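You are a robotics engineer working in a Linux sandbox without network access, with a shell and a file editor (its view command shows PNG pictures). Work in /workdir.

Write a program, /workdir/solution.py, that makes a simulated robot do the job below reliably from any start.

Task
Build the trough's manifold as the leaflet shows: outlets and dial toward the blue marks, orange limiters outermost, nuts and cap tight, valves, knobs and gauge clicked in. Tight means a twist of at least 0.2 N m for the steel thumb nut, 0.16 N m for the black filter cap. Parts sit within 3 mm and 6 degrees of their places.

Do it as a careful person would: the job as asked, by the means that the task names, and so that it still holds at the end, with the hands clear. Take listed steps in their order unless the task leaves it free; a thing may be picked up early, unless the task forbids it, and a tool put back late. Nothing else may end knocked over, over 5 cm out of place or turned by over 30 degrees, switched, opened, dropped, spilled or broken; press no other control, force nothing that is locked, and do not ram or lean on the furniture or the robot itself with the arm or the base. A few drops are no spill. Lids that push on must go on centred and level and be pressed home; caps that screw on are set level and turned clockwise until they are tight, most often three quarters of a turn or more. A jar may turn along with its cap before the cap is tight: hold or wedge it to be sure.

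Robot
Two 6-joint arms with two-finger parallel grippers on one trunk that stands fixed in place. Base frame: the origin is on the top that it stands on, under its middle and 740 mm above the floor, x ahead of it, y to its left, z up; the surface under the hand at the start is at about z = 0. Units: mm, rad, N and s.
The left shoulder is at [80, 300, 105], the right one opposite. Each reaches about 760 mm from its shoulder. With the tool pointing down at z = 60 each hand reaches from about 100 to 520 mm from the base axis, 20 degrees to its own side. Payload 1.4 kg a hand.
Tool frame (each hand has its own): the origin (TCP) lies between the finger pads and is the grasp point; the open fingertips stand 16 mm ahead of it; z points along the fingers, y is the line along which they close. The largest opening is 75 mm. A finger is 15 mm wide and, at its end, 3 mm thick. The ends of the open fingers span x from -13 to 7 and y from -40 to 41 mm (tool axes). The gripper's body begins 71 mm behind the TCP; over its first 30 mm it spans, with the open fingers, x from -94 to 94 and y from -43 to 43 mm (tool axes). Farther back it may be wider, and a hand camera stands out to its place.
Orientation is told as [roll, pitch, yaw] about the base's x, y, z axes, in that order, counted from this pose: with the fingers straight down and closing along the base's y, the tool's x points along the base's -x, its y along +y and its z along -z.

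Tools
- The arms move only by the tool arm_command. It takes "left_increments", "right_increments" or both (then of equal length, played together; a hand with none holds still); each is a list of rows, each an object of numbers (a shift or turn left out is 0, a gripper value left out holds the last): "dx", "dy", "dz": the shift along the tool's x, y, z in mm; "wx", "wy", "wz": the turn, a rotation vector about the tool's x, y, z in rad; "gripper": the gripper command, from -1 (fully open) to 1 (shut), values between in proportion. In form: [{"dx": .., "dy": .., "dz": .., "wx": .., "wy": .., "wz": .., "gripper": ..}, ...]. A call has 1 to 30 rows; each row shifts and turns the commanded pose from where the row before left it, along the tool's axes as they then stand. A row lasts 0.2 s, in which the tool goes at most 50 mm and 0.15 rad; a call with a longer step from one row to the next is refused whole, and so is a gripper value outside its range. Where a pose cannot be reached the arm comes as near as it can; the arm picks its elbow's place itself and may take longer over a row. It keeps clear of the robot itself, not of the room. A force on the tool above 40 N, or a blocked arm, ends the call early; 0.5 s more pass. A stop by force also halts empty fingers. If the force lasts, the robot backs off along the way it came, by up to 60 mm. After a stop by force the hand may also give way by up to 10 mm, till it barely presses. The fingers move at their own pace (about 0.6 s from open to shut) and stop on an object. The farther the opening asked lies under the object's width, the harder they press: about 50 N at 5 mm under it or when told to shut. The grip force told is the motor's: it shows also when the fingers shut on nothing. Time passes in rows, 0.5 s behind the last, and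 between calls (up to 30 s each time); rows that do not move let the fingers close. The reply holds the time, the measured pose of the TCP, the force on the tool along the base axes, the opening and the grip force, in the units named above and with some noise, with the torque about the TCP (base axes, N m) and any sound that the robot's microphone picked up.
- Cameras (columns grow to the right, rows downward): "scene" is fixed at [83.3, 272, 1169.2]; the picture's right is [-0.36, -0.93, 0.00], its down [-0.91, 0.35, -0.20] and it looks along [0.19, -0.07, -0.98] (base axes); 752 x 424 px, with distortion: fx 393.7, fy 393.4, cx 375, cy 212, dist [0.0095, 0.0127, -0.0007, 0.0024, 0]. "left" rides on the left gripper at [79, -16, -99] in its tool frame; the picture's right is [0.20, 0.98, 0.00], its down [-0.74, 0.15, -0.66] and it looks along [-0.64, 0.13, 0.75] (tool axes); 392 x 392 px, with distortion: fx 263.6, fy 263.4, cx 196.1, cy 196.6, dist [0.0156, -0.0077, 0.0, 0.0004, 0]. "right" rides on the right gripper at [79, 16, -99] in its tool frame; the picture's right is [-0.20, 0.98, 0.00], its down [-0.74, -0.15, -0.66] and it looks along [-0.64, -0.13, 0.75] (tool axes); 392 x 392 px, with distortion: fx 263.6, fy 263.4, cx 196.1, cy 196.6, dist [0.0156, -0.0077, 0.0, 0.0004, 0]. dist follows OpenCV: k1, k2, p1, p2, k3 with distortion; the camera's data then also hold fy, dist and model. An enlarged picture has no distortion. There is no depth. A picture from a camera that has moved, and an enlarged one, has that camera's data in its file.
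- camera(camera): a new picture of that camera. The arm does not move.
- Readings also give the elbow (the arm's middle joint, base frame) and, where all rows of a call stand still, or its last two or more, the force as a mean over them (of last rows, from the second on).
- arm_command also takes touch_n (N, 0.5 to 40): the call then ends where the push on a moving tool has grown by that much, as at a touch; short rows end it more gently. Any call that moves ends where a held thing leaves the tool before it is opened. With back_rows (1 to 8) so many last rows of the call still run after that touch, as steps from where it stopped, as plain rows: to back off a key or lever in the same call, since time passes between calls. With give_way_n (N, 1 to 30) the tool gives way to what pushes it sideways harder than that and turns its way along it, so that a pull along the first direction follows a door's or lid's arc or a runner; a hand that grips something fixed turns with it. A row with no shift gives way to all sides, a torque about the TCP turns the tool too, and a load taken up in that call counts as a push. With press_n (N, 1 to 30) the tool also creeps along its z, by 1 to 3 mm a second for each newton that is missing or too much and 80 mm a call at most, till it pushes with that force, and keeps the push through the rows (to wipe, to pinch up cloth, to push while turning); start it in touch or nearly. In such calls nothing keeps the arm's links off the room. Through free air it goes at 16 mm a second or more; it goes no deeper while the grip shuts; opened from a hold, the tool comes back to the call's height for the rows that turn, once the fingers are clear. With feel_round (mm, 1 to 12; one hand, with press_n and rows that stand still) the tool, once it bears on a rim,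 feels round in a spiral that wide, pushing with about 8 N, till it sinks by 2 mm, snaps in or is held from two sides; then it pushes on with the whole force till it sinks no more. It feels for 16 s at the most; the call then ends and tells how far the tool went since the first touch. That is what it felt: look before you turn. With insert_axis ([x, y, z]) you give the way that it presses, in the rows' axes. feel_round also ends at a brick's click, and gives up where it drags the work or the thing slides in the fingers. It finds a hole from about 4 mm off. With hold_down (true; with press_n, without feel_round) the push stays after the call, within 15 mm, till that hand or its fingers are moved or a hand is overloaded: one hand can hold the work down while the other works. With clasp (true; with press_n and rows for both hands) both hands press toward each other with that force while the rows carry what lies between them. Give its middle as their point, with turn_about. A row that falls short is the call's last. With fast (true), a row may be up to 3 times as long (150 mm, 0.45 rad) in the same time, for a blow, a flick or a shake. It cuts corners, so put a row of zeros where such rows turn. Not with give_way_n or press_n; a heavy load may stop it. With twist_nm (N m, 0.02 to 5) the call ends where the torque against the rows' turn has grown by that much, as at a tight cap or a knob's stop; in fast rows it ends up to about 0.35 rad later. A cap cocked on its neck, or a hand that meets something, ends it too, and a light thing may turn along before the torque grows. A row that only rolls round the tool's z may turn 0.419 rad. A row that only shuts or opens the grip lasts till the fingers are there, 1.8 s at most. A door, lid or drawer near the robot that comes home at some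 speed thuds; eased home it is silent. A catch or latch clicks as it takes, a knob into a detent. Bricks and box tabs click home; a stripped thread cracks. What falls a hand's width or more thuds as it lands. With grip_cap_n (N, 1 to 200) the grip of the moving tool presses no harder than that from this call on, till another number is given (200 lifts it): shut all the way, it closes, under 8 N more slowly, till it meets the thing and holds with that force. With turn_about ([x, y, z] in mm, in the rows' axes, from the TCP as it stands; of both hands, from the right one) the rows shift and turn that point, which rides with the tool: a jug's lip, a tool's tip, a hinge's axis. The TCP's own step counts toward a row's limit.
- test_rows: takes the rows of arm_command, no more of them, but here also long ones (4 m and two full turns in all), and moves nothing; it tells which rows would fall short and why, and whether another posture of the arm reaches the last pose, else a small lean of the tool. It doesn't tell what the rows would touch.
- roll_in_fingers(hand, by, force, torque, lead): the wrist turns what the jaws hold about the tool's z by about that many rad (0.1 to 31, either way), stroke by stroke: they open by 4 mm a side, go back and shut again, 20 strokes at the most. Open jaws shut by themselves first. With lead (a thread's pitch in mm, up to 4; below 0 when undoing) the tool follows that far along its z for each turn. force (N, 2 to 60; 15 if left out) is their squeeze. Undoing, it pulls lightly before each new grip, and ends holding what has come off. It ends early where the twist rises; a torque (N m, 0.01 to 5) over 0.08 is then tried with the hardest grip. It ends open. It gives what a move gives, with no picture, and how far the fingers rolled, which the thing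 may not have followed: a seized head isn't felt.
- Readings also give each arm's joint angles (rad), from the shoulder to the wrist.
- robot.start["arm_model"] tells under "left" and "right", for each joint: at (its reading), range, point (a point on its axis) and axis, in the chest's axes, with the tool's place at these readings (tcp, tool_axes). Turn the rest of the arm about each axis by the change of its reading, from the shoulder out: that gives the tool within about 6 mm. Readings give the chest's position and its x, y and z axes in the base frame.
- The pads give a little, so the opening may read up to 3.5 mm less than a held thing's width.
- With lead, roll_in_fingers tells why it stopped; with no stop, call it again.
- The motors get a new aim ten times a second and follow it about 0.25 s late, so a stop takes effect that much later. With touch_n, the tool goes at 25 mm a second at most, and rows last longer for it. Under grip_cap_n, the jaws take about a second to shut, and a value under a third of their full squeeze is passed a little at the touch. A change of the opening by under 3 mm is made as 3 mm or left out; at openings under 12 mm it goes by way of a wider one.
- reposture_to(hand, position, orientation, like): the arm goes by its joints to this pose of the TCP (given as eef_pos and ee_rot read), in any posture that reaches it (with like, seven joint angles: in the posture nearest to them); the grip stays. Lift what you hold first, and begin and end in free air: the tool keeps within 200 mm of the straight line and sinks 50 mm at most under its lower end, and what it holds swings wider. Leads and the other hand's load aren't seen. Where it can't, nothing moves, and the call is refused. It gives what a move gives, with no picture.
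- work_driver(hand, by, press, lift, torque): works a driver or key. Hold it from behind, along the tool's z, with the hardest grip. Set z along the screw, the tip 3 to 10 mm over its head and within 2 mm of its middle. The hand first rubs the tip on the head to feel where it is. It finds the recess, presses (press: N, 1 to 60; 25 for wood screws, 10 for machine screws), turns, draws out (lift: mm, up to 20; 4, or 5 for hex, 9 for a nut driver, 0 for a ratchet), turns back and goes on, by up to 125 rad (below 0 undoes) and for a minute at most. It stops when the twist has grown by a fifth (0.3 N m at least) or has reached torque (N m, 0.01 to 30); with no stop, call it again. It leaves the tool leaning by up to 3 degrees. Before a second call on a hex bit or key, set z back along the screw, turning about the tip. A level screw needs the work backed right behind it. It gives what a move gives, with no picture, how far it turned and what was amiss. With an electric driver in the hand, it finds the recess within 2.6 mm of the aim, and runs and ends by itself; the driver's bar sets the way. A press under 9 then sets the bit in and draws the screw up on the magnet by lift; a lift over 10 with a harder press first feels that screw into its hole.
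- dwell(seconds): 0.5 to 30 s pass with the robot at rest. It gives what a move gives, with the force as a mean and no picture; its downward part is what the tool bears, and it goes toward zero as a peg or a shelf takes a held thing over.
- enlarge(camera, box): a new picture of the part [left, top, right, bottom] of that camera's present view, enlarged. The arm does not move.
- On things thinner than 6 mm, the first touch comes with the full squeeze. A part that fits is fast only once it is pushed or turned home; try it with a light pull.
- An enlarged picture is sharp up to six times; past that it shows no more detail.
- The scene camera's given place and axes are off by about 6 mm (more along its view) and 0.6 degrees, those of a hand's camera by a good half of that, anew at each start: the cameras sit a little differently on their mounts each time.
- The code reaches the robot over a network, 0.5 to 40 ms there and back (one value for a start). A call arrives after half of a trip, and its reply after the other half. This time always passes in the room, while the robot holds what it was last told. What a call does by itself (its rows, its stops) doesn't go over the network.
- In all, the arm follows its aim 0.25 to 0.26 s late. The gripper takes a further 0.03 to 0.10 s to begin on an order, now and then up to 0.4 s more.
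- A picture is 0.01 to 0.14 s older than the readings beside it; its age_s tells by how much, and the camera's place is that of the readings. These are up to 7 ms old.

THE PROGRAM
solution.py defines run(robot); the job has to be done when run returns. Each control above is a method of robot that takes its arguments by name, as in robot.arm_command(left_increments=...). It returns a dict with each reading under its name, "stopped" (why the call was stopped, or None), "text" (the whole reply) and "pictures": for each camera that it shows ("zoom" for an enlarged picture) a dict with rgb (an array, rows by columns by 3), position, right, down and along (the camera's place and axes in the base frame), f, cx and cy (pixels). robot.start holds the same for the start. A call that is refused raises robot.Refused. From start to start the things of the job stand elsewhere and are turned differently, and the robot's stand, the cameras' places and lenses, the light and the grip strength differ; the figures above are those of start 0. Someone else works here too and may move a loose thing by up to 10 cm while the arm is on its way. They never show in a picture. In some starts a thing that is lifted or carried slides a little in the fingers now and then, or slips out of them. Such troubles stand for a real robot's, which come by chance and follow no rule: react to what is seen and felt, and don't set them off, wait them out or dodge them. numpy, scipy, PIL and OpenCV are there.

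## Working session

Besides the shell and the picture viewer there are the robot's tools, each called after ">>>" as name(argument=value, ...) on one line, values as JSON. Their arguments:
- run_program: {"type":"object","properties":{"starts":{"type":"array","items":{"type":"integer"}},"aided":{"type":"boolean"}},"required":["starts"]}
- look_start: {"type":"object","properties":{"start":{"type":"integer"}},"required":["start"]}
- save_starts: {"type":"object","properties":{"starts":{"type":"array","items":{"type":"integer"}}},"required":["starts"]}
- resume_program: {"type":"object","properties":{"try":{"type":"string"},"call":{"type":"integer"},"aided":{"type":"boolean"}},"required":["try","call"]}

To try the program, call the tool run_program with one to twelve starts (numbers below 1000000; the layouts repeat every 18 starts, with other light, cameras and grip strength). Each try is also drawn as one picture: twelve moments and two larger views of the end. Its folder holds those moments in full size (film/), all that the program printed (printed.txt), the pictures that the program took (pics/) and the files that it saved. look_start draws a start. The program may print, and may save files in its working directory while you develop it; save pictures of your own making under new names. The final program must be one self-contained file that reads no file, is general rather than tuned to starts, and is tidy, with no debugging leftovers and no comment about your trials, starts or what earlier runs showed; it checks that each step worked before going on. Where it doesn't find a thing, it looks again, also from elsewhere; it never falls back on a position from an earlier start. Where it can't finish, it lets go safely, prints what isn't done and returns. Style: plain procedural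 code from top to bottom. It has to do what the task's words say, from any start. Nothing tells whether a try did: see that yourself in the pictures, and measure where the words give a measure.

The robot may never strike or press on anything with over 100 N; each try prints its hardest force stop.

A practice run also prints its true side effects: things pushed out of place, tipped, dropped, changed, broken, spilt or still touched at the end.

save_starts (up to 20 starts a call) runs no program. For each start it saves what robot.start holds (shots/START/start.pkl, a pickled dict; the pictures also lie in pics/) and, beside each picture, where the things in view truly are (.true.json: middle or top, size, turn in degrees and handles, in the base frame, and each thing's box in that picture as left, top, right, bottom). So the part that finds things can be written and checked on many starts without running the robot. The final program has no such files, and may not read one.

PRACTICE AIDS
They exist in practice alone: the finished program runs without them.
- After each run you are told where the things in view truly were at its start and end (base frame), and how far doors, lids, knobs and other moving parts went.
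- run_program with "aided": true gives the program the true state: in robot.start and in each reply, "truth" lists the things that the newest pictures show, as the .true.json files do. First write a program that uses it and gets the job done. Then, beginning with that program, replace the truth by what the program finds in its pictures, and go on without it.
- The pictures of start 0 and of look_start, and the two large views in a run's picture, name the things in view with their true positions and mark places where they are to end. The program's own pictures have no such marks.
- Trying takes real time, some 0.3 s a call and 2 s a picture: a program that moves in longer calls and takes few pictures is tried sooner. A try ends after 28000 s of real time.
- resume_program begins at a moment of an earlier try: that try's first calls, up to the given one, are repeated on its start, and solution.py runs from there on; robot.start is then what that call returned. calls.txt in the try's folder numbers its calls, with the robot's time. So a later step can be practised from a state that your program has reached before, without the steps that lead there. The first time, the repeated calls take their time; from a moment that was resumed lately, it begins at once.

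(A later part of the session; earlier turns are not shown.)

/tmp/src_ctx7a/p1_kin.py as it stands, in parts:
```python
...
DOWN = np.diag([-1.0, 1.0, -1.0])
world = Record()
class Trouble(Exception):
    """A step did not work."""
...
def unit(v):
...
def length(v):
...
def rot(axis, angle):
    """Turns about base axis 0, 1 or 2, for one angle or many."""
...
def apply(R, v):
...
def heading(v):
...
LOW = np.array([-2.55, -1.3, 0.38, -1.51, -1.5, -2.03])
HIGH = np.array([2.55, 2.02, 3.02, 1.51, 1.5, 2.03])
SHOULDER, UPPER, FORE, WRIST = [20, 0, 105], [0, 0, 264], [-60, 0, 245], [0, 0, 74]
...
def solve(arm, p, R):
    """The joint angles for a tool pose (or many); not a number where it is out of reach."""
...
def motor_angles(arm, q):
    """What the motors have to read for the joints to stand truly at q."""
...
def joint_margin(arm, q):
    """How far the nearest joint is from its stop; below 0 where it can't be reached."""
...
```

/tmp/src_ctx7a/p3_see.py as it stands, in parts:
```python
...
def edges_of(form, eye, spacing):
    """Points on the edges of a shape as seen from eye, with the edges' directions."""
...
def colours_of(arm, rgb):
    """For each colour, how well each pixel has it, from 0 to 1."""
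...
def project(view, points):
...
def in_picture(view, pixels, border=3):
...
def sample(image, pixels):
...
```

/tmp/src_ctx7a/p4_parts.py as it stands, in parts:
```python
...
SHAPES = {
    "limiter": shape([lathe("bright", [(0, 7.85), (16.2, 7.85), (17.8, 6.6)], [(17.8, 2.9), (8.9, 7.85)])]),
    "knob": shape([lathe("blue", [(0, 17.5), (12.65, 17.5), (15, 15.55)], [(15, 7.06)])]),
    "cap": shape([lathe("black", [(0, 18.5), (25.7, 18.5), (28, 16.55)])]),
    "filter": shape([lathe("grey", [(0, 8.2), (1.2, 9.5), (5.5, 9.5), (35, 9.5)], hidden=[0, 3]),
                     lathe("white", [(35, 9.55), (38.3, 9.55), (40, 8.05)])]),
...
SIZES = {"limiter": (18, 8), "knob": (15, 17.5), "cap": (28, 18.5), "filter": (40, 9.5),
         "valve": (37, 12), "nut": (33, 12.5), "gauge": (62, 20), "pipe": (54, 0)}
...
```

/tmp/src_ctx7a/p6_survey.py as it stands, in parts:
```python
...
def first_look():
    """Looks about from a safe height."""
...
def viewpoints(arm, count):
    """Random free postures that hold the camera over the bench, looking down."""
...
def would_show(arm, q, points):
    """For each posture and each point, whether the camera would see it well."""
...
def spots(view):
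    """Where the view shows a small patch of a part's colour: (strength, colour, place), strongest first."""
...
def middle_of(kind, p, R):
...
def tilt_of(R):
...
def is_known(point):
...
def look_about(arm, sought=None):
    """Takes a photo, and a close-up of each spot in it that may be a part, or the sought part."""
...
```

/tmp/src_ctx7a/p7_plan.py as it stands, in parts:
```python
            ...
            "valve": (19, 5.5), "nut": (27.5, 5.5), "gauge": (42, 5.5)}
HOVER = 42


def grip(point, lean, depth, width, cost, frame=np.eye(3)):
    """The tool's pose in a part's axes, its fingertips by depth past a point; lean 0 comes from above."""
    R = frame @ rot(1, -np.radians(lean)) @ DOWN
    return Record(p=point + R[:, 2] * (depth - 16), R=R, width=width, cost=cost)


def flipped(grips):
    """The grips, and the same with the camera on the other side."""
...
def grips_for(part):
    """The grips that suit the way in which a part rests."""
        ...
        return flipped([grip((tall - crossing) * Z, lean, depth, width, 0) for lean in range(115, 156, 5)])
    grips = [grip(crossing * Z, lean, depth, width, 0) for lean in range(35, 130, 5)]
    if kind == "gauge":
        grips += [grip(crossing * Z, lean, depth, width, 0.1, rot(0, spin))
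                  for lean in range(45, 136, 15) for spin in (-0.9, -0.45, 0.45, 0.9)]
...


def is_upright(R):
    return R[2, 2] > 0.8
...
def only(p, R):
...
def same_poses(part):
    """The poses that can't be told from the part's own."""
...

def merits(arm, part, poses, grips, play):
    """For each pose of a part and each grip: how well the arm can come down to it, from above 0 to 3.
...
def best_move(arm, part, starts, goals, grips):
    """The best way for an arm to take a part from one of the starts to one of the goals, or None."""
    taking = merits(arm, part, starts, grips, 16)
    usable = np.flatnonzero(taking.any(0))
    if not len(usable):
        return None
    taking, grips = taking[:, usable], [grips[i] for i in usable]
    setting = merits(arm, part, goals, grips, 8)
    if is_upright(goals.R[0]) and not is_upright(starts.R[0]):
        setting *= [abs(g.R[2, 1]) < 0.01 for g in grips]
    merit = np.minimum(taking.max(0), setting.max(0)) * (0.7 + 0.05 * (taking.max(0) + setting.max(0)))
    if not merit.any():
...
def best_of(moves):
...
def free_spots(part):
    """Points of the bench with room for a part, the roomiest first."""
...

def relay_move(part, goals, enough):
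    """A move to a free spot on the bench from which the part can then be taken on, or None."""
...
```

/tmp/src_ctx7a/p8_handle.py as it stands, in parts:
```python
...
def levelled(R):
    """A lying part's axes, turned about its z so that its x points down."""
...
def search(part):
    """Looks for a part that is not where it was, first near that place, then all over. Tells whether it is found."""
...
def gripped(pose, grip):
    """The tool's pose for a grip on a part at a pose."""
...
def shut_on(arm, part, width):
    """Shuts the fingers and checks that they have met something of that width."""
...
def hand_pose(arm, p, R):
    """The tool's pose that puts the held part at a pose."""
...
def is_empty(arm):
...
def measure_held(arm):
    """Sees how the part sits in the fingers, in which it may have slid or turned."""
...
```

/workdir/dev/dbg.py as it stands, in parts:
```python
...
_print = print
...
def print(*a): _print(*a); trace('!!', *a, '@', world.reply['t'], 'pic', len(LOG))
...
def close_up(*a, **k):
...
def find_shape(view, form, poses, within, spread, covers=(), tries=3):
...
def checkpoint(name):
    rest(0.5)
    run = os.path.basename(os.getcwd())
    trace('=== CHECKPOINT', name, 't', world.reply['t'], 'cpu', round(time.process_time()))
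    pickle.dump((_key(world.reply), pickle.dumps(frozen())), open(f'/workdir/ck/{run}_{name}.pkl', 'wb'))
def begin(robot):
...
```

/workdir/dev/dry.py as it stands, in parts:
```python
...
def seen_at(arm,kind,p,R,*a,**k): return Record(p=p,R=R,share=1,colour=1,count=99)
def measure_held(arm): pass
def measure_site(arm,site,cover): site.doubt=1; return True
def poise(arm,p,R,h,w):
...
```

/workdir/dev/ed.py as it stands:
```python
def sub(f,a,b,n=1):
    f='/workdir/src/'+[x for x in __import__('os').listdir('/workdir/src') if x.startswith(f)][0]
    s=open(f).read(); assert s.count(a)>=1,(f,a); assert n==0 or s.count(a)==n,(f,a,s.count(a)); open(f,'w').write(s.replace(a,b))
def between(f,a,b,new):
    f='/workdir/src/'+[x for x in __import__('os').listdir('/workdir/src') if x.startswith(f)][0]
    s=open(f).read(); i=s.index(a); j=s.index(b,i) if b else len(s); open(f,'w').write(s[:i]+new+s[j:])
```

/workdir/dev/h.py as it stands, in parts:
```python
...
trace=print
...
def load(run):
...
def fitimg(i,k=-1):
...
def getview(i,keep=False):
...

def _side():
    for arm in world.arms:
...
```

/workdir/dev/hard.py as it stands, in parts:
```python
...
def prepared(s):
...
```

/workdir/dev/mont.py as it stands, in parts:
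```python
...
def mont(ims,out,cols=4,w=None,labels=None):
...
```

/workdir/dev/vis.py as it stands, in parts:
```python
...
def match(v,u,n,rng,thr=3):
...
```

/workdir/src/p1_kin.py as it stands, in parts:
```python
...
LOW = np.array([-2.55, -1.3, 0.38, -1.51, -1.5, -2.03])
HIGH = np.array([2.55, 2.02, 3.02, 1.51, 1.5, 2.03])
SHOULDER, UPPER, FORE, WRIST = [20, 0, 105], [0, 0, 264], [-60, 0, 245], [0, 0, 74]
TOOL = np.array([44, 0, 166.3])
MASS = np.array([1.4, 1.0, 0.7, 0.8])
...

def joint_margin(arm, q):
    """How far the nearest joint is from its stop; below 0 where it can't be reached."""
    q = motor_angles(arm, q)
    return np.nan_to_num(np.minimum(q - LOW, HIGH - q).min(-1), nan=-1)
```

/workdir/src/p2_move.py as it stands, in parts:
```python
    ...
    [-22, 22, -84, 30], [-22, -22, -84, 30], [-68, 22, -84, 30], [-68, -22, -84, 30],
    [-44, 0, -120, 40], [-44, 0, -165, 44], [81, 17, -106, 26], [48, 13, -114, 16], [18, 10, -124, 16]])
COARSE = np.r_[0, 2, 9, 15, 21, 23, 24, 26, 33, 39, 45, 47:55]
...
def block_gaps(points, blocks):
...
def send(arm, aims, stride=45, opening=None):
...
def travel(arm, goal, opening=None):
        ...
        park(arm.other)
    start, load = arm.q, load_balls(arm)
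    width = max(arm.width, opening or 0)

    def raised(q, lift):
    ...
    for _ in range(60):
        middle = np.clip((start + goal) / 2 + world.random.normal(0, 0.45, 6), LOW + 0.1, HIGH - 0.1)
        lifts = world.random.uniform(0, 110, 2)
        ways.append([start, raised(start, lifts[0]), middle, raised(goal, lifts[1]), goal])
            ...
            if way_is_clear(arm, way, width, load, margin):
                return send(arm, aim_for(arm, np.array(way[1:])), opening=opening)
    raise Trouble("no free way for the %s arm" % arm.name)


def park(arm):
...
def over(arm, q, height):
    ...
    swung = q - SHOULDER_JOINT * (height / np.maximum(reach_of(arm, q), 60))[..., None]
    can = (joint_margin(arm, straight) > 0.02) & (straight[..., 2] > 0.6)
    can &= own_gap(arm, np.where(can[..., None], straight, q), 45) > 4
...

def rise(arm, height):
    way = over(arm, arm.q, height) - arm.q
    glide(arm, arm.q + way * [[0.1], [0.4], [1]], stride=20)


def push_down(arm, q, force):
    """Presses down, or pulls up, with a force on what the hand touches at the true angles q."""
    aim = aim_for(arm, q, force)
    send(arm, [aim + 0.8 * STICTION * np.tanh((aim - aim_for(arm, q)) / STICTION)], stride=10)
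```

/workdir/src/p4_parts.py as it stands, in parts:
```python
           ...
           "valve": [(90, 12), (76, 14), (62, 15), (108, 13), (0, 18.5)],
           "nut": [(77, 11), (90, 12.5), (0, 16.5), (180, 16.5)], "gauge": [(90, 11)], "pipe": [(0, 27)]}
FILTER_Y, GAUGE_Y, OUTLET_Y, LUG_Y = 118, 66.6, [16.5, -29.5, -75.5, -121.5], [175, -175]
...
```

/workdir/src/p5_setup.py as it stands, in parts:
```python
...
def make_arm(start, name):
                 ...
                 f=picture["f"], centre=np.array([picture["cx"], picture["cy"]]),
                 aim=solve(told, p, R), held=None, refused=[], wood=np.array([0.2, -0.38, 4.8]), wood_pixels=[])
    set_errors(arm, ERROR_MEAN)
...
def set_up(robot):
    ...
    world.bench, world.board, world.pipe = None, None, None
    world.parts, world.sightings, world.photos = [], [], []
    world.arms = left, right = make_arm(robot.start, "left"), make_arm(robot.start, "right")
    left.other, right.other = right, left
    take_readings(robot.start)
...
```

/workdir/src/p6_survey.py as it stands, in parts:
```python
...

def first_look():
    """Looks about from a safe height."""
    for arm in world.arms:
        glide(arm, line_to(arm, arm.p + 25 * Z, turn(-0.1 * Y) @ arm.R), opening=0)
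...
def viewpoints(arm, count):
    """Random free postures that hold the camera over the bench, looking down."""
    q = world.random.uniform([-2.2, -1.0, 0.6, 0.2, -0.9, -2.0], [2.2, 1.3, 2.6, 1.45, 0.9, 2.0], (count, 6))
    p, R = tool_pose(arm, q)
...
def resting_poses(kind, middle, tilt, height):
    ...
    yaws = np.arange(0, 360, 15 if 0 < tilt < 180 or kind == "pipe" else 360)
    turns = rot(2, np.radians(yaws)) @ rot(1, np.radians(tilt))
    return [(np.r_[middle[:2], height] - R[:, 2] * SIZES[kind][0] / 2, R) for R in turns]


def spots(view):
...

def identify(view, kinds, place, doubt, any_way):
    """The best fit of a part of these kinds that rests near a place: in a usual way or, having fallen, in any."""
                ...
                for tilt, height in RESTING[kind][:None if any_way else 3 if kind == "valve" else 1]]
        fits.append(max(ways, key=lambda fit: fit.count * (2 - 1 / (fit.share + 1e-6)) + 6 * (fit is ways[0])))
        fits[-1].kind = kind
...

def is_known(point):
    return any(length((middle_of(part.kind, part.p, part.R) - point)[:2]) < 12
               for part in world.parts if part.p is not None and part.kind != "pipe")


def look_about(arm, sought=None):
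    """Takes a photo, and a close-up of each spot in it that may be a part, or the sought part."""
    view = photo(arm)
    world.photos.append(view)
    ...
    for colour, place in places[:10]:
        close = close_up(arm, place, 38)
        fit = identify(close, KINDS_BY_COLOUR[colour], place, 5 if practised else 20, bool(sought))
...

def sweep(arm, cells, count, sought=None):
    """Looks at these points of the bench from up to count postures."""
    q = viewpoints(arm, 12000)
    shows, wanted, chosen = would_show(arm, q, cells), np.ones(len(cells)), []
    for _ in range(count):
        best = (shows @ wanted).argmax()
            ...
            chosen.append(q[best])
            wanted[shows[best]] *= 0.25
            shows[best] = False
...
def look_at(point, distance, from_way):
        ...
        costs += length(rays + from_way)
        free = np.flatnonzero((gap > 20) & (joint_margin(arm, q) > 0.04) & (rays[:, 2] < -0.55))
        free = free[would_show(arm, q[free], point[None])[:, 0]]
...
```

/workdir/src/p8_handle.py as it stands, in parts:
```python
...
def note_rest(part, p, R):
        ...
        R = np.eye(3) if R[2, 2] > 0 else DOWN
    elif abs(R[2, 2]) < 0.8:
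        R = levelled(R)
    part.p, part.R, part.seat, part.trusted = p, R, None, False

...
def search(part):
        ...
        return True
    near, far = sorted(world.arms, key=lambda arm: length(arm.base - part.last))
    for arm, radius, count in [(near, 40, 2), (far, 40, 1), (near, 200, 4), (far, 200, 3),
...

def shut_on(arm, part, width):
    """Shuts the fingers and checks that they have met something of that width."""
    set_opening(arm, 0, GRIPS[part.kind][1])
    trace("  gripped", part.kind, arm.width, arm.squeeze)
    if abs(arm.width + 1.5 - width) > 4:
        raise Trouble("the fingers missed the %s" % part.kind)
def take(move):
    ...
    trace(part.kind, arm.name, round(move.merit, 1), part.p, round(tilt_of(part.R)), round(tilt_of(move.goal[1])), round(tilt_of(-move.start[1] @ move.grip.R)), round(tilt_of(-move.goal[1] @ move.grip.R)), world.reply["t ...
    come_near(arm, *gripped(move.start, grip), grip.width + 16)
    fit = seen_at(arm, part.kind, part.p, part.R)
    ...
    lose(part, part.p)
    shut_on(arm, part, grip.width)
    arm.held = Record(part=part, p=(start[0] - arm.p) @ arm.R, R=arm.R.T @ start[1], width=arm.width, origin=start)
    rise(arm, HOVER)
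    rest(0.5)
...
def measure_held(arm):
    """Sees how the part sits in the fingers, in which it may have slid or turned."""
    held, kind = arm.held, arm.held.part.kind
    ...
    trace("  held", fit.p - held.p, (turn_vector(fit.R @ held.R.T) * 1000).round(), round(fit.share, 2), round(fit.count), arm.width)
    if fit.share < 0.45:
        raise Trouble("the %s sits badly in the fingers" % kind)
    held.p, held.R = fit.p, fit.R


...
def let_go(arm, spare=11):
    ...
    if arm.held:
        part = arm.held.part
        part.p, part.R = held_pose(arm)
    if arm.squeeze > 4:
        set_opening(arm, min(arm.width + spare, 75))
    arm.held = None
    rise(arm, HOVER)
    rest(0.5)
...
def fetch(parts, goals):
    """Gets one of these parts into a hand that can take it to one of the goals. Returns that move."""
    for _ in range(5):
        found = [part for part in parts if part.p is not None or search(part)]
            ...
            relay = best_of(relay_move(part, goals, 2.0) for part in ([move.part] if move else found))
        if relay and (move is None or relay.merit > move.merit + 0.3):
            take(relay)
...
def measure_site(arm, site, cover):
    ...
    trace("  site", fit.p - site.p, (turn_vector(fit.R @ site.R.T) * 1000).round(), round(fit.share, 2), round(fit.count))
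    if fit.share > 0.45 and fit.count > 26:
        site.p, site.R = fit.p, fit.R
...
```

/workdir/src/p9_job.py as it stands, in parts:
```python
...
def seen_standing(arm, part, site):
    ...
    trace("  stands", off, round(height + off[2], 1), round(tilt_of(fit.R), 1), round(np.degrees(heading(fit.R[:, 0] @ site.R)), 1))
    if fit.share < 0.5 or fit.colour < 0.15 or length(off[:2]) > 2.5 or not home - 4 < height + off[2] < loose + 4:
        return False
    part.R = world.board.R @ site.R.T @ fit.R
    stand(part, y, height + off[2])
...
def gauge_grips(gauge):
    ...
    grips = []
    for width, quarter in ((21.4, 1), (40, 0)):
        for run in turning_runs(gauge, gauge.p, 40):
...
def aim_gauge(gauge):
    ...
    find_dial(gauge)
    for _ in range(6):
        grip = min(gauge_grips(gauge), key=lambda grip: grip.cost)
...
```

View /tmp/a.png

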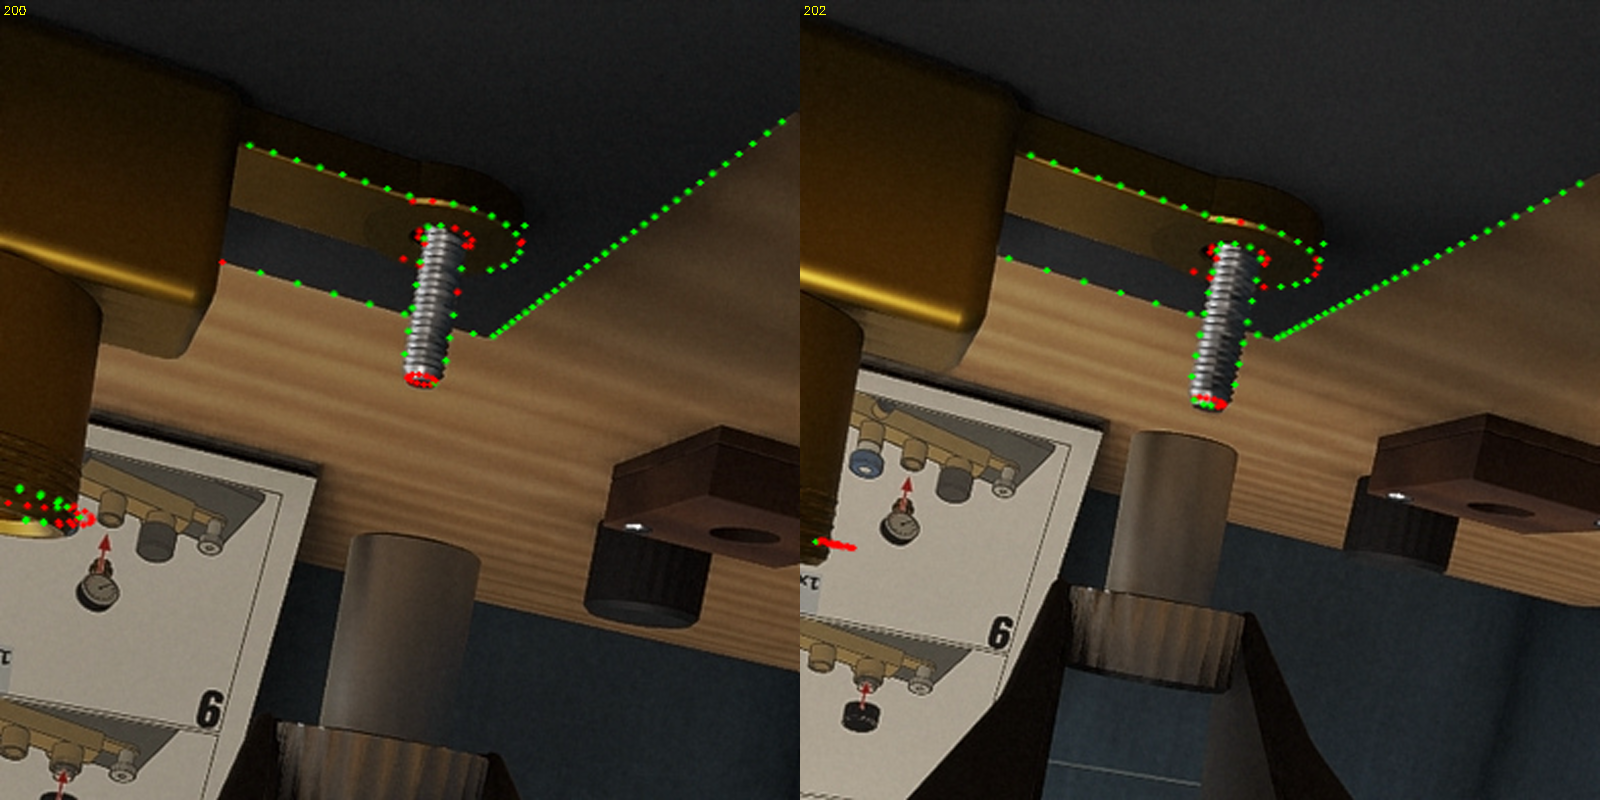

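```bash
cd /workdir && python dev/tr.py 033_start28 0 1 | cut -c1-2500; grep -h "slipped\|badly\|not where\|missed" runs/03[23]_start*/trace.txt | cut -c1-90 | sort | uniq -c | sort -rn | head -40; cat > /tmp/v1.py <<'E'
exec(open('/workdir/dev/h.py').read())
import re
load('033_start32')
idx=[]
for i,e in enumerate(world.log[:200]):
    if 'fits' in e:
        g=[k for k,f in enumerate(e['fits']) if len(f['form'].pieces)==2 and f['form'].pieces[1].colour=='black']
        if g and e['fits'][g[0]]['fit'].p[1]>750:
            f=e['fits'][g[0]]['fit']; print(i,f.p,np.degrees(heading(f.R[:,2])).round(),round(f.share,2),round(f.count),round(f.colour,2)); idx.append(fitimg(i,g[0]))
load('033_start30')
for i,e in enumerate(world.log[:330]):
    if 'fits' in e and length(e['fits'][0]['poses'][0][0][:2]-[52,514])<45:
        print(i,[(round(f['fit'].share,2),round(f['fit'].count),round(f['fit'].colour,2)) for f in e['fits']]); idx.append(fitimg(i,min(3,len(e['fits'])-1)))
n=0
for i,e in enumerate(world.log[:330]):
    if e['pic']['f']<270 and n<8:
        v=getview(i); u=project(v,np.array([52,514,11.]))
        if in_picture(v,u,10) and (np.array([52,514,11.])-v.p)@v.R[:,2]>0:
            im=v.rgb[:,:,::-1].copy(); cv2.circle(im,tuple(u.astype(int)),25,(0,0,255),1); idx.append(im); n+=1; print('photo',i,v.p,[(round(float(s),2),c) for s,c,p in spots(v) if length(p[:2]-[52,514])<40])
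mont(idx,'/tmp/a.png',5,360,[str(i) for i in range(len(idx))])
E
python /tmp/v1.py
```

```text
== 00pipe 244.4 pipe left 2.7 [462.3 449.4 -0.] 0 0 12 12 244.4; #191see pipe [-0.9 -0.9 0.5] 0.74 0.81 118; ~ down [1. 1.2 0.6]; g24.8 h h #194s[0.7,-0.5,0.7]0.83,26 !! Setback: the board is not where it had been @ 264.3 pic 195; h ~ #199board [338. 360.4 12.] [1000. -0.1 0.] 0.8064581226469717; #211pipe [0.39, 0.52, 0.39, 0.3, 0.35, 0.35] [465. 450. 0.]; pipe left 2.5 [465. 450. 0.] 0 0 12 12 346.7; #212see pipe [-2.3 0.1 0.4] 0.76 0.78 119; ~ down [-0.4 -1.6 -0.5]; g24.1 h h #215s[-1.3,-0.4,0.6]0.83,29 ~ h #217s[0.2,-0.3,0.3]0.88,35 ~ entry [6.2 6.]; depth [23.8 23.6]; #218s[-1.6,-0.1,-1.2]0.77,33 #219lug [-2.2 0.7 1.9] 0.67 39; #220s[-1.3,-0.6,0.6]0.88,45 #221lug [-0.9 -0.2 0.1] 0.83 82; 
== 01nut 394.9 nut left 3.0 [382. 711.7 7.6] 78 77 22 23 394.9; #222see nut [-0.4 -0.6 -1.8] 0.78 0.73 106; ~ ~ down [-0.3 -0.5 0.3]; g23.8 h h ~ #229found nut [123.8 602.1 7.4] 77 [(77, 6), (77, 6)]; nut left 3.0 [123.8 602.1 7.4] 77 0 27 50 435.2; #230see nut [0.1 -3.3 0.4] 0.81 0.68 116; ~ down [-0.2 -1.2 1.3]; g23.2 #231h[2.2,-1.5,1.6]28,0.85 h #233s[-3.3,-0.2,0.1]0.77,66 ~ h s ~ entry [6.]; depth [10.4]; screw nut left 26; #236s[-3.1,-2.1,2.3]0.73,100 #237see nut [0.7 1.6 -3.6] 0.77 0.83 136; stands [0.2 0.4 -0.6] 10.9 0.1 0.1; ~ down [1.1 -0.1 2.1]; ~ idle [0.5 0.5 2.2]; g23.8 idle [0.3 0.8 1.6]; g23.8 idle [0.3 0.9 2.2]; g23.5 idle [-0.5 1.1 1.8]; g23.5 idle [-0.5 0.7 1.]; g23.5 idle [-0.3 0.5 0.2]; g23.5 idle [-1. 1. 0.6]; g23.4 idle [-0.4 1.5 0.9]; g23.5 ~ idle [0.6 0.6 0.5]; g23.9 idle [0.1 1.4 1.4]; g23.9 idle [0. 0.5 1.8]; g23.9 idle [-0.7 1.3 0.7]; g23.8 idle [-0.2 1.2 0.5]; g23.7 T23/18 T40/51 T23/28 #238s[-4.3,-1.1,2.4]0.88,81 #239see nut [1.2 0.4 -2.] 0.8 0.85 127; stands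 [0.2 0.2 0.2] 5.0 0.4 -0.2;
      1 !! Setback: the valve is not where it had been @ 1397.5 pic 305
      1 !! Setback: the nut is not where it had been @ 405.9 pic 217
      1 !! Setback: the nut is not where it had been @ 385.2 pic 211
      1 !! Setback: the nut is not where it had been @ 325.0 pic 191
      1 !! Setback: the nut is not where it had been @ 296.0 pic 184
      1 !! Setback: the limiter is not where it had been @ 1122.7 pic 238
      1 !! Setback: the gauge is not where it had been @ 2957.7 pic 1083
      1 !! Setback: the gauge is not where it had been @ 2879.8 pic 1037
      1 !! Setback: the board is not where it had been @ 264.3 pic 195
76 [300.27 861.98  15.  ] -121.0 0.68 140 0.58
91 [193.48 759.73  -4.93] -57.0 0.55 102 0.59
photo 28 [236.68  59.7  317.04] []
photo 61 [146.25 563.91 382.35] []
photo 208 [269.78 548.69 357.43] []
photo 214 [ 80.18 651.37 336.23] []
```

View /tmp/a.png

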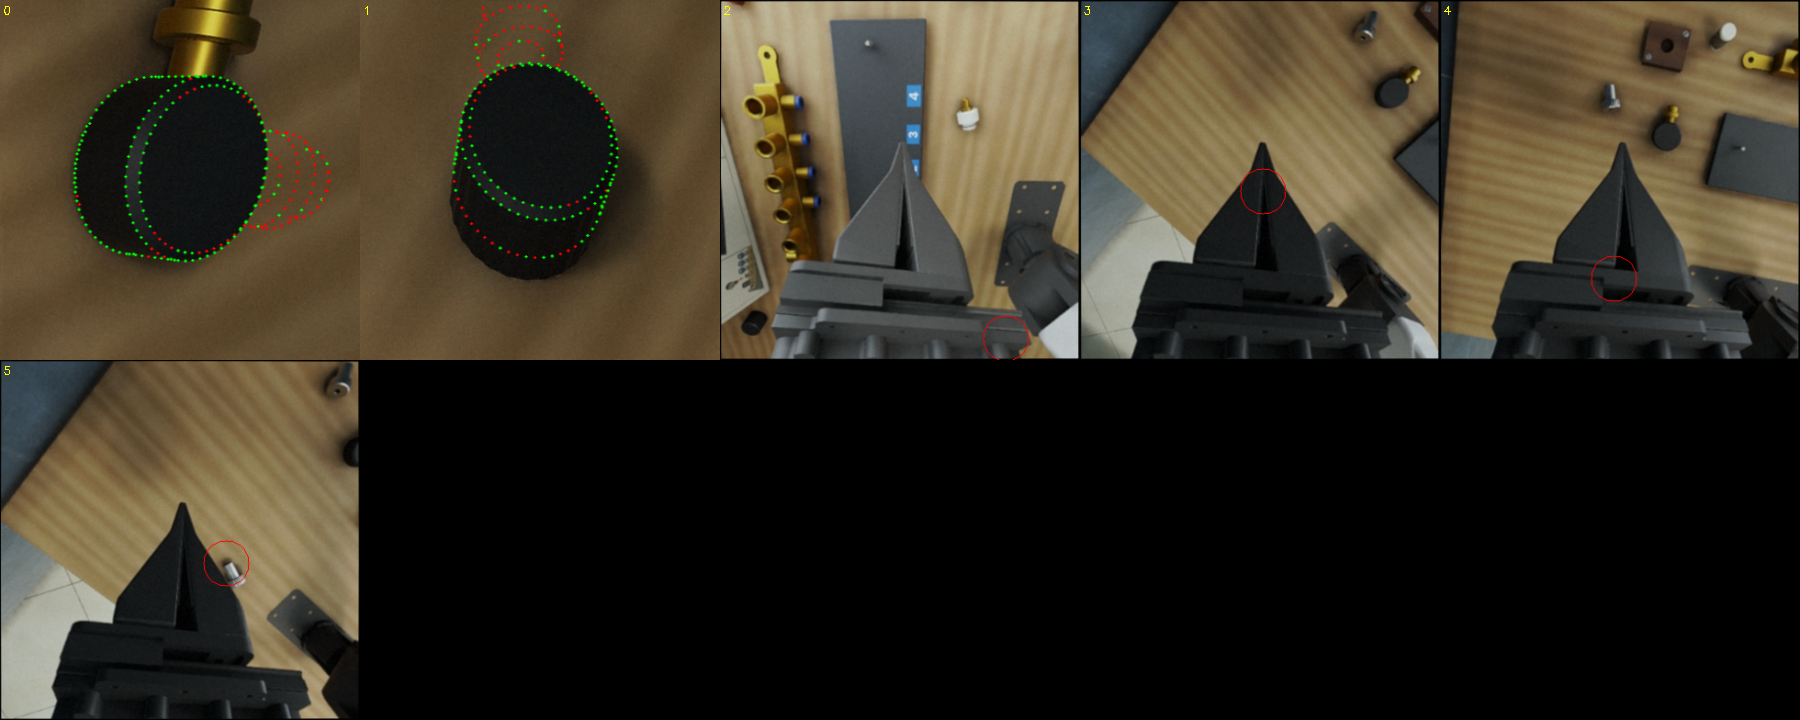

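```bash
cd /workdir && for s in 18 28 30 35 56; do echo "== $s"; grep -h '!!' runs/033_start$s/trace.txt | cut -c1-130 | sed 's/#[0-9]*//g' | awk '{k=$0; sub(/@.*/,"",k); if(k!=p) print; p=k}' | head -12; done; cat dev/hard.py dev/why.py; cat > /tmp/v2.py <<'E'
exec(open('/workdir/dev/h.py').read())
import re,os
from collections import defaultdict
rows=[]
for d in sorted(glob.glob('/workdir/runs/03[23]_start*')):
    if not os.path.exists(d+'/log.pkl'): continue
    load(os.path.basename(d)); L=open(d+'/trace.txt').read().split('\n'); kind=None;site=None;cur=None
    for l in L:
        m=re.match(r'=== CHECKPOINT \d+(\w+)',l)
        if m: kind=m[1]
        m=re.search(r'#(\d+)\s+site',l)
        if m: site=int(m[1])
        if l.strip().startswith('entry'):
            f=world.log[site]['fits'][-1]; st=-unit(f['fit'].p-f['cam'][0])[2]
            if cur is None or cur[0]!=site or cur[4]!=d: cur=[site,kind,st,0,d]; rows.append(cur)
        if l.strip()=='stir': cur[3]=1
T=defaultdict(lambda:[0,0])
for s,k,st,stir,d in rows:
    key=(k,'low' if st<0.4 else 'mid' if st<0.7 else 'high'); T[key][0]+=1;T[key][1]+=stir
for k in sorted(T): print(k,T[k])
E
python /tmp/v2.py
```

```text
== 18
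!! Setback: the left arm fell short @ 1147.9 pic 263
!! Setback: no valve can be taken to its place @ 1273.6 pic 283
!! NOT DONE 6 valve @ 1292.9 pic 283
== 28
!! Setback: the board is not where it had been @ 264.3 pic 195
!! Setback: no nut can be taken to its place @ 687.9 pic 240
!! NOT DONE 16 nut @ 706.2 pic 240
== 30
!! Setback: the left arm fell short @ 1424.3 pic 622
!! Setback: no free way for the left arm @ 1426.3 pic 622
!! NOT DONE 14 cap @ 1444.7 pic 622
!! Setback: no free way for the left arm @ 1447.2 pic 622
!! not clear @ 1485.2 pic 622
== 35
!! Setback: the left arm fell short @ 315.1 pic 183
!! Setback: no free way for the left arm @ 317.1 pic 183
!! NOT DONE 17 nut @ 335.6 pic 183
!! Setback: no free way for the left arm @ 337.9 pic 183
!! not clear @ 375.0 pic 183
== 56
!! Setback: the nut does not sit in its place @ 350.7 pic 230
!! Setback: the right arm fell short @ 1360.0 pic 336
!! Setback: the left arm fell short @ 1642.1 pic 383
!! NOT DONE 6 valve @ 1699.9 pic 383
!! Setback: the left arm fell short @ 1719.7 pic 384
!! not clear @ 1744.6 pic 384
import sys; _a=sys.argv[1:]; sys.argv=sys.argv[:1]; exec(open('/workdir/dev/why.py').read().replace('_a=sys.argv[1:]','_b=_a;_a=[]'))
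ST={0:'033_start18_00pipe',1:'033_start19_00pipe',2:'033_start56_00pipe',3:'032_start3_00end',4:'032_start4_00end',5:'033_start23_00pipe',6:'033_start24_00pipe',7:'033_start43_00pipe',8:'032_start8_00end',9:'032_start9_00end',10:'033_start28_00pipe',11:'033_start29_00pipe',12:'032_start12_00end',13:'032_start13_00end',14:'033_start32_00pipe',15:'032_start15_00end',16:'033_start34_00pipe',17:'033_start35_00pipe'}
import os
def prepared(s):
    f=f'/workdir/ck/L{s}.pkl'
    if not os.path.exists(f):
        prepare(ST[s]); pickle.dump((0,pickle.dumps({k:v for k,v in vars(world).items() if k!='photos'})),open(f,'wb'))
    loadck(f'L{s}')
if _b==['run']:
  for s in range(18):
    prepared(s); out=[]
    for part in world.parts:
        if part.p is None: out.append('missing '+part.kind); continue
        m=[merits(arm,part,same_poses(part),grips_for(part),16) for arm in world.arms]
        if max(x.max() for x in m)<1.5: out.append(f'{part.kind}{middle_of(part.kind,part.p,part.R)[:2].round()} {m[0].max():.1f}/{m[1].max():.1f} n={(m[0]>0).sum()}/{(m[1]>0).sum()}')
    _print(s,*out,sep=' | ')
import sys; _a=sys.argv[1:]; sys.argv=sys.argv[:1]; __name__='x'; exec(open('/workdir/dev/dry.py').read())
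def parts_of(arm,q,width,load=None,skip=()):
    middles, radii = arm_balls(arm, q, width, load)
    rg=(room_gaps(middles)-radii)[:-4]; bg=(block_gaps(middles, obstacles(skip)) - radii)[:-4]
    return f'room {rg.min():.0f}@{rg.argmin()} blk {bg.min():.0f}@{bg.argmin()} {middles[bg.argmin()].round()} own {own_gap(arm,q,width):.0f} marg {joint_margin(arm,q):.2f}'
def why(part,n=6):
    _print(part.kind,part.p,part.R[:,2])
    for arm in world.arms:
        poses=same_poses(part); rows=[]
        for g in grips_for(part):
            for p,R in zip(poses.p,poses.R):
                q=solve(arm,*gripped((p,R),g))
                if joint_margin(arm,q)>0.0:
                    qs=np.linspace(q,over(arm,q,HOVER),3); c=clearance(arm,qs,g.width+16,skip=[part])
                    rows.append((c.min(),qs[c.argmin()],g,round(tilt_of(-R@g.R))))
        rows.sort(key=lambda r:-r[0]); _print(arm.name,len(rows))
        for c,q,g,t in rows[:n]: _print('  ',round(c,1),q,'w',g.width,'lean',t,parts_of(arm,q,g.width+16,skip=[part]))
if _a:
    prepare(_a[0]); v=np.array([float(_a[1]),float(_a[2]),0])
    why(min([p for p in world.parts if p.p is not None],key=lambda p:length(p.p-v)))
('cap', 'high') [8, 6]
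('cap', 'mid') [1, 0]
('filter', 'high') [8, 0]
('filter', 'mid') [1, 0]
('gauge', 'high') [3, 0]
('gauge', 'low') [2, 0]
('knob', 'high') [18, 2]
('knob', 'mid') [2, 0]
('limiter', 'high') [29, 3]
('limiter', 'low') [2, 2]
('limiter', 'mid') [2, 1]
('nut', 'high') [13, 2]
('nut', 'low') [9, 4]
('nut', 'mid') [1, 1]
('pipe', 'high') [13, 4]
('pipe', 'mid') [2, 2]
('valve', 'high') [12, 4]
('valve', 'low') [14, 4]
```

```bash
cd /workdir && cp -r src /tmp/src_ctx8a && cat > /tmp/ed1.py <<'E'
exec(open('/workdir/dev/ed.py').read())
# --- kinematics: wrist must stay clear of the base axis
between('p1','def joint_margin',None,'''def joint_margin(arm, q):
    """How far the joints are from their stops and the wrist from the base's axis; below 0 where out of reach."""
    q = motor_angles(arm, q)
    slopes = np.cumsum(q[..., 1:4], -1)
    out = SHOULDER[0] + np.sin(slopes) @ [UPPER[2], FORE[2], WRIST[2]] + FORE[0] * np.cos(slopes[..., 1])
    return np.nan_to_num(np.minimum(np.minimum(q - LOW, HIGH - q).min(-1), (out - 30) / 100), nan=-1)
''')
sub('p1','''HIGH = np.array([2.55, 2.02, 3.02, 1.51, 1.5, 2.03])
''','''HIGH = np.array([2.55, 2.02, 3.02, 1.51, 1.5, 2.03])
BENT = 0.65
''')
sub('p2','[81, 17, -106, 26]','[79, 17, -109, 24]')
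sub('p2','(straight[..., 2] > 0.6)','(straight[..., 2] > BENT)')
sub('p2','''    start, load = arm.q, load_balls(arm)
    width = max(arm.width, opening or 0)
''','''    start, load, width = arm.q, load_balls(arm), max(arm.width, opening or 0)
    arm.aim = aim_for(arm, start) + np.clip(arm.aim - aim_for(arm, start), -1.5 * STICTION, 1.5 * STICTION)
''')
sub('p2','''        middle = np.clip((start + goal) / 2 + world.random.normal(0, 0.45, 6), LOW + 0.1, HIGH - 0.1)
''','''        middle = np.clip((start + goal) / 2 + world.random.normal(0, 0.45, 6), LOW + 0.3, HIGH - 0.1)
''')
sub('p2','''                return send(arm, aim_for(arm, np.array(way[1:])), opening=opening)
''','''                send(arm, aim_for(arm, np.array(way[1:])), opening=opening)
                arm.came_from = goal
                return
''')
between('p2','def rise(','def push_down','''def rise(arm, height):
    """Takes the hand up or, where the robot refuses that, back the way it came."""
    way = over(arm, arm.q, height) - arm.q
    try:
        glide(arm, arm.q + way * [[0.1], [0.4], [1]], stride=20)
    except Trouble:
        if arm.held and is_empty(arm):
            raise
        glide(arm, np.linspace(arm.q, arm.came_from, 4)[1:], stride=20)


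''')
sub('p5','aim=solve(told, p, R), held=None, refused=[], wood=np.array([0.2, -0.38, 4.8]), wood_pixels=[])',
 'aim=solve(told, p, R), came_from=solve(told, p, R), held=None, refused=[], looks=[],\n                 wood=np.array([0.2, -0.38, 4.8]), wood_pixels=[])')
# --- survey
sub('p6','[-2.2, -1.0, 0.6, 0.2, -0.9, -2.0]','[-2.2, -1.0, BENT, 0.2, -0.9, -2.0]')
sub('p6','(joint_margin(arm, q) > 0.04) & (rays[:, 2] < -0.55))','(joint_margin(arm, q) > 0.04) & (q[:, 2] > BENT) & (rays[:, 2] < -0.55))')
sub('p6','''    """Looks at these points of the bench from up to count postures."""
    q = viewpoints(arm, 12000)
    shows, wanted, chosen = would_show(arm, q, cells), np.ones(len(cells)), []
''','''    """Looks at these points of the bench from up to count postures, above all at those not yet seen."""
    q, chosen = viewpoints(arm, 12000), []
    shows, wanted = would_show(arm, q, cells), 0.2 ** would_show(arm, np.reshape(arm.looks, (-1, 6)), cells).sum(0)
''')
sub('p6','wanted[shows[best]] *= 0.25','wanted[shows[best]] *= 0.2')
sub('p6','''        rest(0.5)
        look_about(arm, sought)
''','''        rest(0.5)
        arm.looks.append(goal)
        look_about(arm, sought)
''')
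sub('p6','''    turns = rot(2, np.radians(yaws)) @ rot(1, np.radians(tilt))
''','''    turns = rot(2, np.radians(yaws)) @ rot(1, np.radians(tilt))
    if kind == "gauge" and tilt != 90:
        turns = turns @ ON_RIM
''')
sub('p4','"gauge": [(90, 11)], "pipe": [(0, 27)]}','"gauge": [(90, 11), (106, 17)],\n           "pipe": [(0, 27)]}\nON_RIM = rot(2, -np.pi / 2)')
sub('p6','''def identify(view''','''def with_stem(view, fit, spread):
    """A gauge's fit, turned about its round head to where the brass stem shows."""
    head, turns = fit.p + 42 * fit.R[:, 2], fit.R @ rot(0, np.arange(36) * np.pi / 18)
    pixels = project(view, head - np.arange(24, 41, 4)[:, None, None] * turns[:, :, 2])
    brass = (sample(colours_of(view.arm, view.rgb)["brass"], pixels) * in_picture(view, pixels)).mean(0)
    brass = (2 * brass + np.roll(brass, 1) + np.roll(brass, -1)) / 4
    R = turns[brass.argmax()]
    fit = find_shape(view, SHAPES["gauge"], [(head - 42 * R[:, 2], R)], 2, spread)
    fit.colour = min(fit.colour, brass.max())
    return fit


def identify(view''')
sub('p6','''        fits.append(max(ways,''','''        ways = [with_stem(view, fit, spread) for fit in ways] if kind == "gauge" else ways
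        fits.append(max(ways,''')
sub('p6','close = close_up(arm, place, 38)','close = close_up(arm, place, 50 if colour == "black" else 38)')
between('p6','def is_known','def look_about','''def is_known(point):
    """Whether the pipe or another part is known to lie at a point."""
    return any(block_gaps(point, part_blocks(part)) < 3 if part.kind == "pipe"
               else length((middle_of(part.kind, part.p, part.R) - point)[:2]) < 12
               for part in world.parts if part.p is not None)


''')
sub('p6','''    first_look()
    for count''','''    first_look()
    forget_looks()
    for count''')
sub('p6','''def sweep(arm''','''def forget_looks():
    for arm in world.arms:
        arm.looks = []


def sweep(arm''')
sub('p8','''    world.photos = []
    for arm''','''    world.photos = []
    forget_looks()
    for arm''')
sub('p8','''    near, far = sorted(''','''    forget_looks()
    near, far = sorted(''')
sub('p8','''    elif abs(R[2, 2]) < 0.8:
        R = levelled(R)
''','''    elif part.kind == "gauge" and abs(R[2, 1]) > 0.7:
        R = levelled(R) @ ON_RIM
    elif abs(R[2, 2]) < 0.8:
        R = levelled(R)
''')
# --- grips
sub('p7','''    return Record(p=point + R[:, 2] * (depth - 16), R=R, width=width, cost=cost)''',
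'''    return Record(p=point + R[:, 2] * (depth - 16), R=R, width=width, least=width, play=16, cost=cost)''')
sub('p7','''    grips = [grip(crossing * Z, lean, depth, width, 0) for lean in range(35, 130, 5)]
    if kind == "gauge":
''','''    if kind == "gauge" and abs(part.R[2, 1]) > 0.7:
        return flipped([grip(crossing * Z, lean, depth, GAUGE_THICK, 0, ON_RIM.T) for lean in range(35, 130, 5)])
    grips = [grip(crossing * Z, lean, depth, width, 0) for lean in range(35, 130, 5)]
    if kind == "gauge":
''')
sub('p7','HOVER = 42\n','GAUGE_THICK, HOVER = 21.4, 42\n')
sub('p9','((21.4, 1), (40, 0))','((GAUGE_THICK, 1), (40, 0))')
sub('p7','''def is_upright(R):''','''def rough_grips(part, count=6000):
    """Random pinches from any side, which hold a part well enough to get it out of a tight place."""
    uniform, tall = world.random.uniform, SIZES[part.kind][0]
    turns = rot(2, uniform(-np.pi, np.pi, count)) @ rot(1, uniform(-1.3, 1.3, count))
    turns = part.R.T @ turns @ rot(0, uniform(-0.6, 0.6, count)) @ DOWN
    points, grips = edges_of(SHAPES[part.kind], 99 * Z, 4)[0], []
    for R, height, depth in zip(turns, uniform(0.15, 0.9, count) * tall, uniform(0, 5, count)):
        across, skew = (points - height * Z) @ R[:, 1], min(abs(R[2, 1]), 1.5 * length(R[:2, 1]))
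        p = height * Z + R[:, 1] * (across.max() + across.min()) / 2 + R[:, 2] * (depth - 16)
        grips.append(Record(p=p, R=R, width=np.ceil(np.ptp(across) / 2) * 2, least=10, play=7,
                            cost=2 * skew ** 2 + (5 - depth) / 12 + abs(height / tall - 0.6)))
    return grips


def is_upright(R):''')
sub('p7','def merits(arm, part, poses, grips, play):','def merits(arm, part, poses, grips, play):')
sub('p7','''    taking = merits(arm, part, starts, grips, 16)
    usable = np.flatnonzero(taking.any(0))
    if not len(usable):
        return None
    taking, grips = taking[:, usable], [grips[i] for i in usable]
    setting = merits(arm, part, goals, grips, 8)
    if is_upright(goals.R[0]) and not is_upright(starts.R[0]):
        setting *= [abs(g.R[2, 1]) < 0.01 for g in grips]
''','''    taking = merits(arm, part, starts, grips, grips[0].play)
    usable = np.argsort(-taking.max(0))[:min(taking.any(0).sum(), 120)]
    if not len(usable):
        return None
    taking, grips = taking[:, usable], [grips[i] for i in usable]
    setting = merits(arm, part, goals, grips, 8)
    if is_upright(goals.R[0]) and not is_upright(starts.R[0]):
        setting *= [abs(g.R[2, 1]) < 0.01 for g in grips]
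    if is_upright(goals.R[0]) and part.kind in ("nut", "limiter"):
        setting *= np.interp([unit(g.p + g.R @ arm.mount_p)[2] for g in grips], [0.35, 0.6], [0.4, 1])
''')
sub('p7','''def relay_move(part''','''def rough_move(part):
    """A move that only gets a part out onto open bench, as it lies, or None."""
    middle, grips = middle_of(part.kind, part.p, part.R), rough_grips(part)
    turns = rot(2, np.arange(8) * np.pi / 4)
    offsets = apply(turns, part.p - middle * [1, 1, 0] - ground_under(middle) * Z)
    for spot in free_spots(part)[:12]:
        goals = Record(p=spot + offsets, R=turns @ part.R, cost=np.zeros(8))
        yield from (best_move(arm, part, only(part.p, part.R), goals, grips) for arm in world.arms)


def relay_move(part''')
# --- handling
sub('p8','''def shut_on(arm, part, width):
    """Shuts the fingers and checks that they have met something of that width."""''','''def shut_on(arm, part, width, least=None):
    """Shuts the fingers and checks that they have met something of that width, or at least so wide."""''')
sub('p8','if abs(arm.width + 1.5 - width) > 4:','if not (least or width) - 4 < arm.width + 1.5 < width + 4:')
sub('p8','grip.width + 16)','grip.width + grip.play)')
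sub('p8','shut_on(arm, part, grip.width)','shut_on(arm, part, grip.width, grip.least)')
sub('p8','''R=arm.R.T @ start[1], width=arm.width, origin=start)''','''R=arm.R.T @ start[1],
                      width=arm.width, grip=grip, origin=start)''')
sub('p8','''    """Sees how the part sits in the fingers, in which it may have slid or turned."""''','''    """Sees how the part sits in the fingers, in which it may have slid or turned. Tells whether it showed."""''')
sub('p8','''    if fit.share < 0.45:
        raise Trouble("the %s sits badly in the fingers" % kind)
    held.p, held.R = fit.p, fit.R
''','''    if fit.share > 0.45:
        held.p, held.R = fit.p, fit.R
    return fit.share > 0.45
''')
sub('p8','''    part = arm.held.part
    travel(arm, over(arm, solve(arm, *hand_pose(arm, p, R)), HOVER))
    rest(0.5)
    measure_held(arm)
    hand_p, hand_R = hand_pose(arm, p, R)
''','''    part, planned = arm.held.part, gripped((p, R), arm.held.grip)
    travel(arm, over(arm, solve(arm, *planned), HOVER))
    rest(0.5)
    measure_held(arm)
    hand_p, hand_R = hand_pose(arm, p, R)
    if room_for(arm, hand_p[None], hand_R, arm.width + 8, skip=[part])[1][0] < -2:
        hand_p, hand_R = planned
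''')
sub('p8','''            measure_held(arm)
            find_site''','''            if not measure_held(arm):
                raise Trouble("the %s sits badly in the fingers" % kind)
            find_site''')
sub('p8','if fit.share > 0.45 and fit.count > 26:','if fit.share > 0.45 and fit.count * fit.share > 14:')
E
python /tmp/ed1.py && grep -n "def rough_move" -A12 src/p7_plan.py
```

```text
160:def rough_move(part):
161-    """A move that only gets a part out onto open bench, as it lies, or None."""
162-    middle, grips = middle_of(part.kind, part.p, part.R), rough_grips(part)
163-    turns = rot(2, np.arange(8) * np.pi / 4)
164-    offsets = apply(turns, part.p - middle * [1, 1, 0] - ground_under(middle) * Z)
165-    for spot in free_spots(part)[:12]:
166-        goals = Record(p=spot + offsets, R=turns @ part.R, cost=np.zeros(8))
167-        yield from (best_move(arm, part, only(part.p, part.R), goals, grips) for arm in world.arms)
168-
169-
170-def relay_move(part, goals, enough):
171-    """A move to a free spot on the bench from which the part can then be taken on, or None."""
172-    if not any(merits(arm, part, same_poses(part), grips_for(part), 16).any() for arm in world.arms):
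```

```bash
cd /workdir && cat > /tmp/ed2.py <<'E'
exec(open('/workdir/dev/ed.py').read())
between('p7','def rough_move','def relay_move','''def rough_move(part):
    """A move that only gets a part out onto open bench, the same way up as it is, or None."""
    middle, grips = middle_of(part.kind, part.p, part.R), rough_grips(part)
    spots, turns = np.array(free_spots(part)[:10]), rot(2, np.arange(6) * np.pi / 3)
    places = spots[:, None] + apply(turns, part.p - middle * [1, 1, 0] - ground_under(middle) * Z)
    goals = Record(p=places.reshape(-1, 3), R=np.tile(turns @ part.R, (len(spots), 1, 1)),
                   cost=np.arange(6 * len(spots)) / 200)
    return best_of(best_move(arm, part, only(part.p, part.R), goals, grips) for arm in world.arms)


''')
sub('p8','''        if relay and (move is None''','''        if move is None and relay is None:
            relay = best_of(rough_move(part) for part in found)
        if relay and (move is None''')
sub('p8','for _ in range(5):','for _ in range(6):')
sub('p9','''    if fit.share < 0.5 or fit.colour < 0.15 or length(off[:2]) > 2.5 or not home - 4 < height + off[2] < loose + 4:
        return False
''','''    shows = fit.share > 0.5 and (fit.count > 20 if part.kind == "limiter" else fit.colour > 0.15)
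    if not (shows and length(off[:2]) < 2.5 and home - 4 < height + off[2] < loose + 4):
        return False
''')
E
python /tmp/ed2.py; sed -i 's/^def _side():/def _side():\n    for arm in world.arms:\n        vars(arm).setdefault("looks",[]); vars(arm).setdefault("came_from",arm.q); vars(arm).setdefault("refused",[])/' dev/h.py
cat > /tmp/v3.py <<'E'
import sys; sys.argv=sys.argv[:1]; exec(open('/workdir/dev/hard.py').read())
for s,xy in ((2,(110,203)),(10,(292,886)),(16,(154,-310)),(17,(444,218)),(0,(160,-279))):
    prepared(s); part=min([p for p in world.parts if p.p is not None],key=lambda p:length(middle_of(p.kind,p.p,p.R)[:2]-xy))
    t=time.time(); m=rough_move(part)
    _print(s,part.kind,round(time.time()-t,1),max(merits(arm,part,same_poses(part),grips_for(part),16).max() for arm in world.arms), m and (m.arm.name,round(m.merit,2),m.grip.width,round(m.grip.cost,2),m.grip.R[2,1].round(2),round(tilt_of(-part.R@m.grip.R)),(part.R@m.grip.R)[2,1].round(2),m.goal[0]))
E
python /tmp/v3.py
```

```text
2 valve 2.5 0.0 ('left', np.float64(1.92), np.float64(24.0), np.float64(0.5), np.float64(0.02), 33, np.float64(-0.0), array([158.24,  36.89,  11.87]))
10 nut 1.4 0.0 ('left', np.float64(2.27), np.float64(36.0), np.float64(0.45), np.float64(-0.99), 51, np.float64(-0.16), array([207.1 , 609.62,   7.35]))
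16 valve 2.5 0.0 ('right', np.float64(2.14), np.float64(26.0), np.float64(0.17), np.float64(0.02), 32, np.float64(0.12), array([212.18,   6.08,  11.83]))
17 nut 2.2 0.0 ('left', np.float64(2.25), np.float64(26.0), np.float64(0.48), np.float64(-0.06), 19, np.float64(0.33), array([212.81, -30.29,   7.27]))
0 valve 2.6 1.13 ('right', np.float64(1.93), np.float64(38.0), np.float64(0.6), np.float64(0.99), 19, np.float64(-0.11), array([145.72, -11.75,  12.55]))
```

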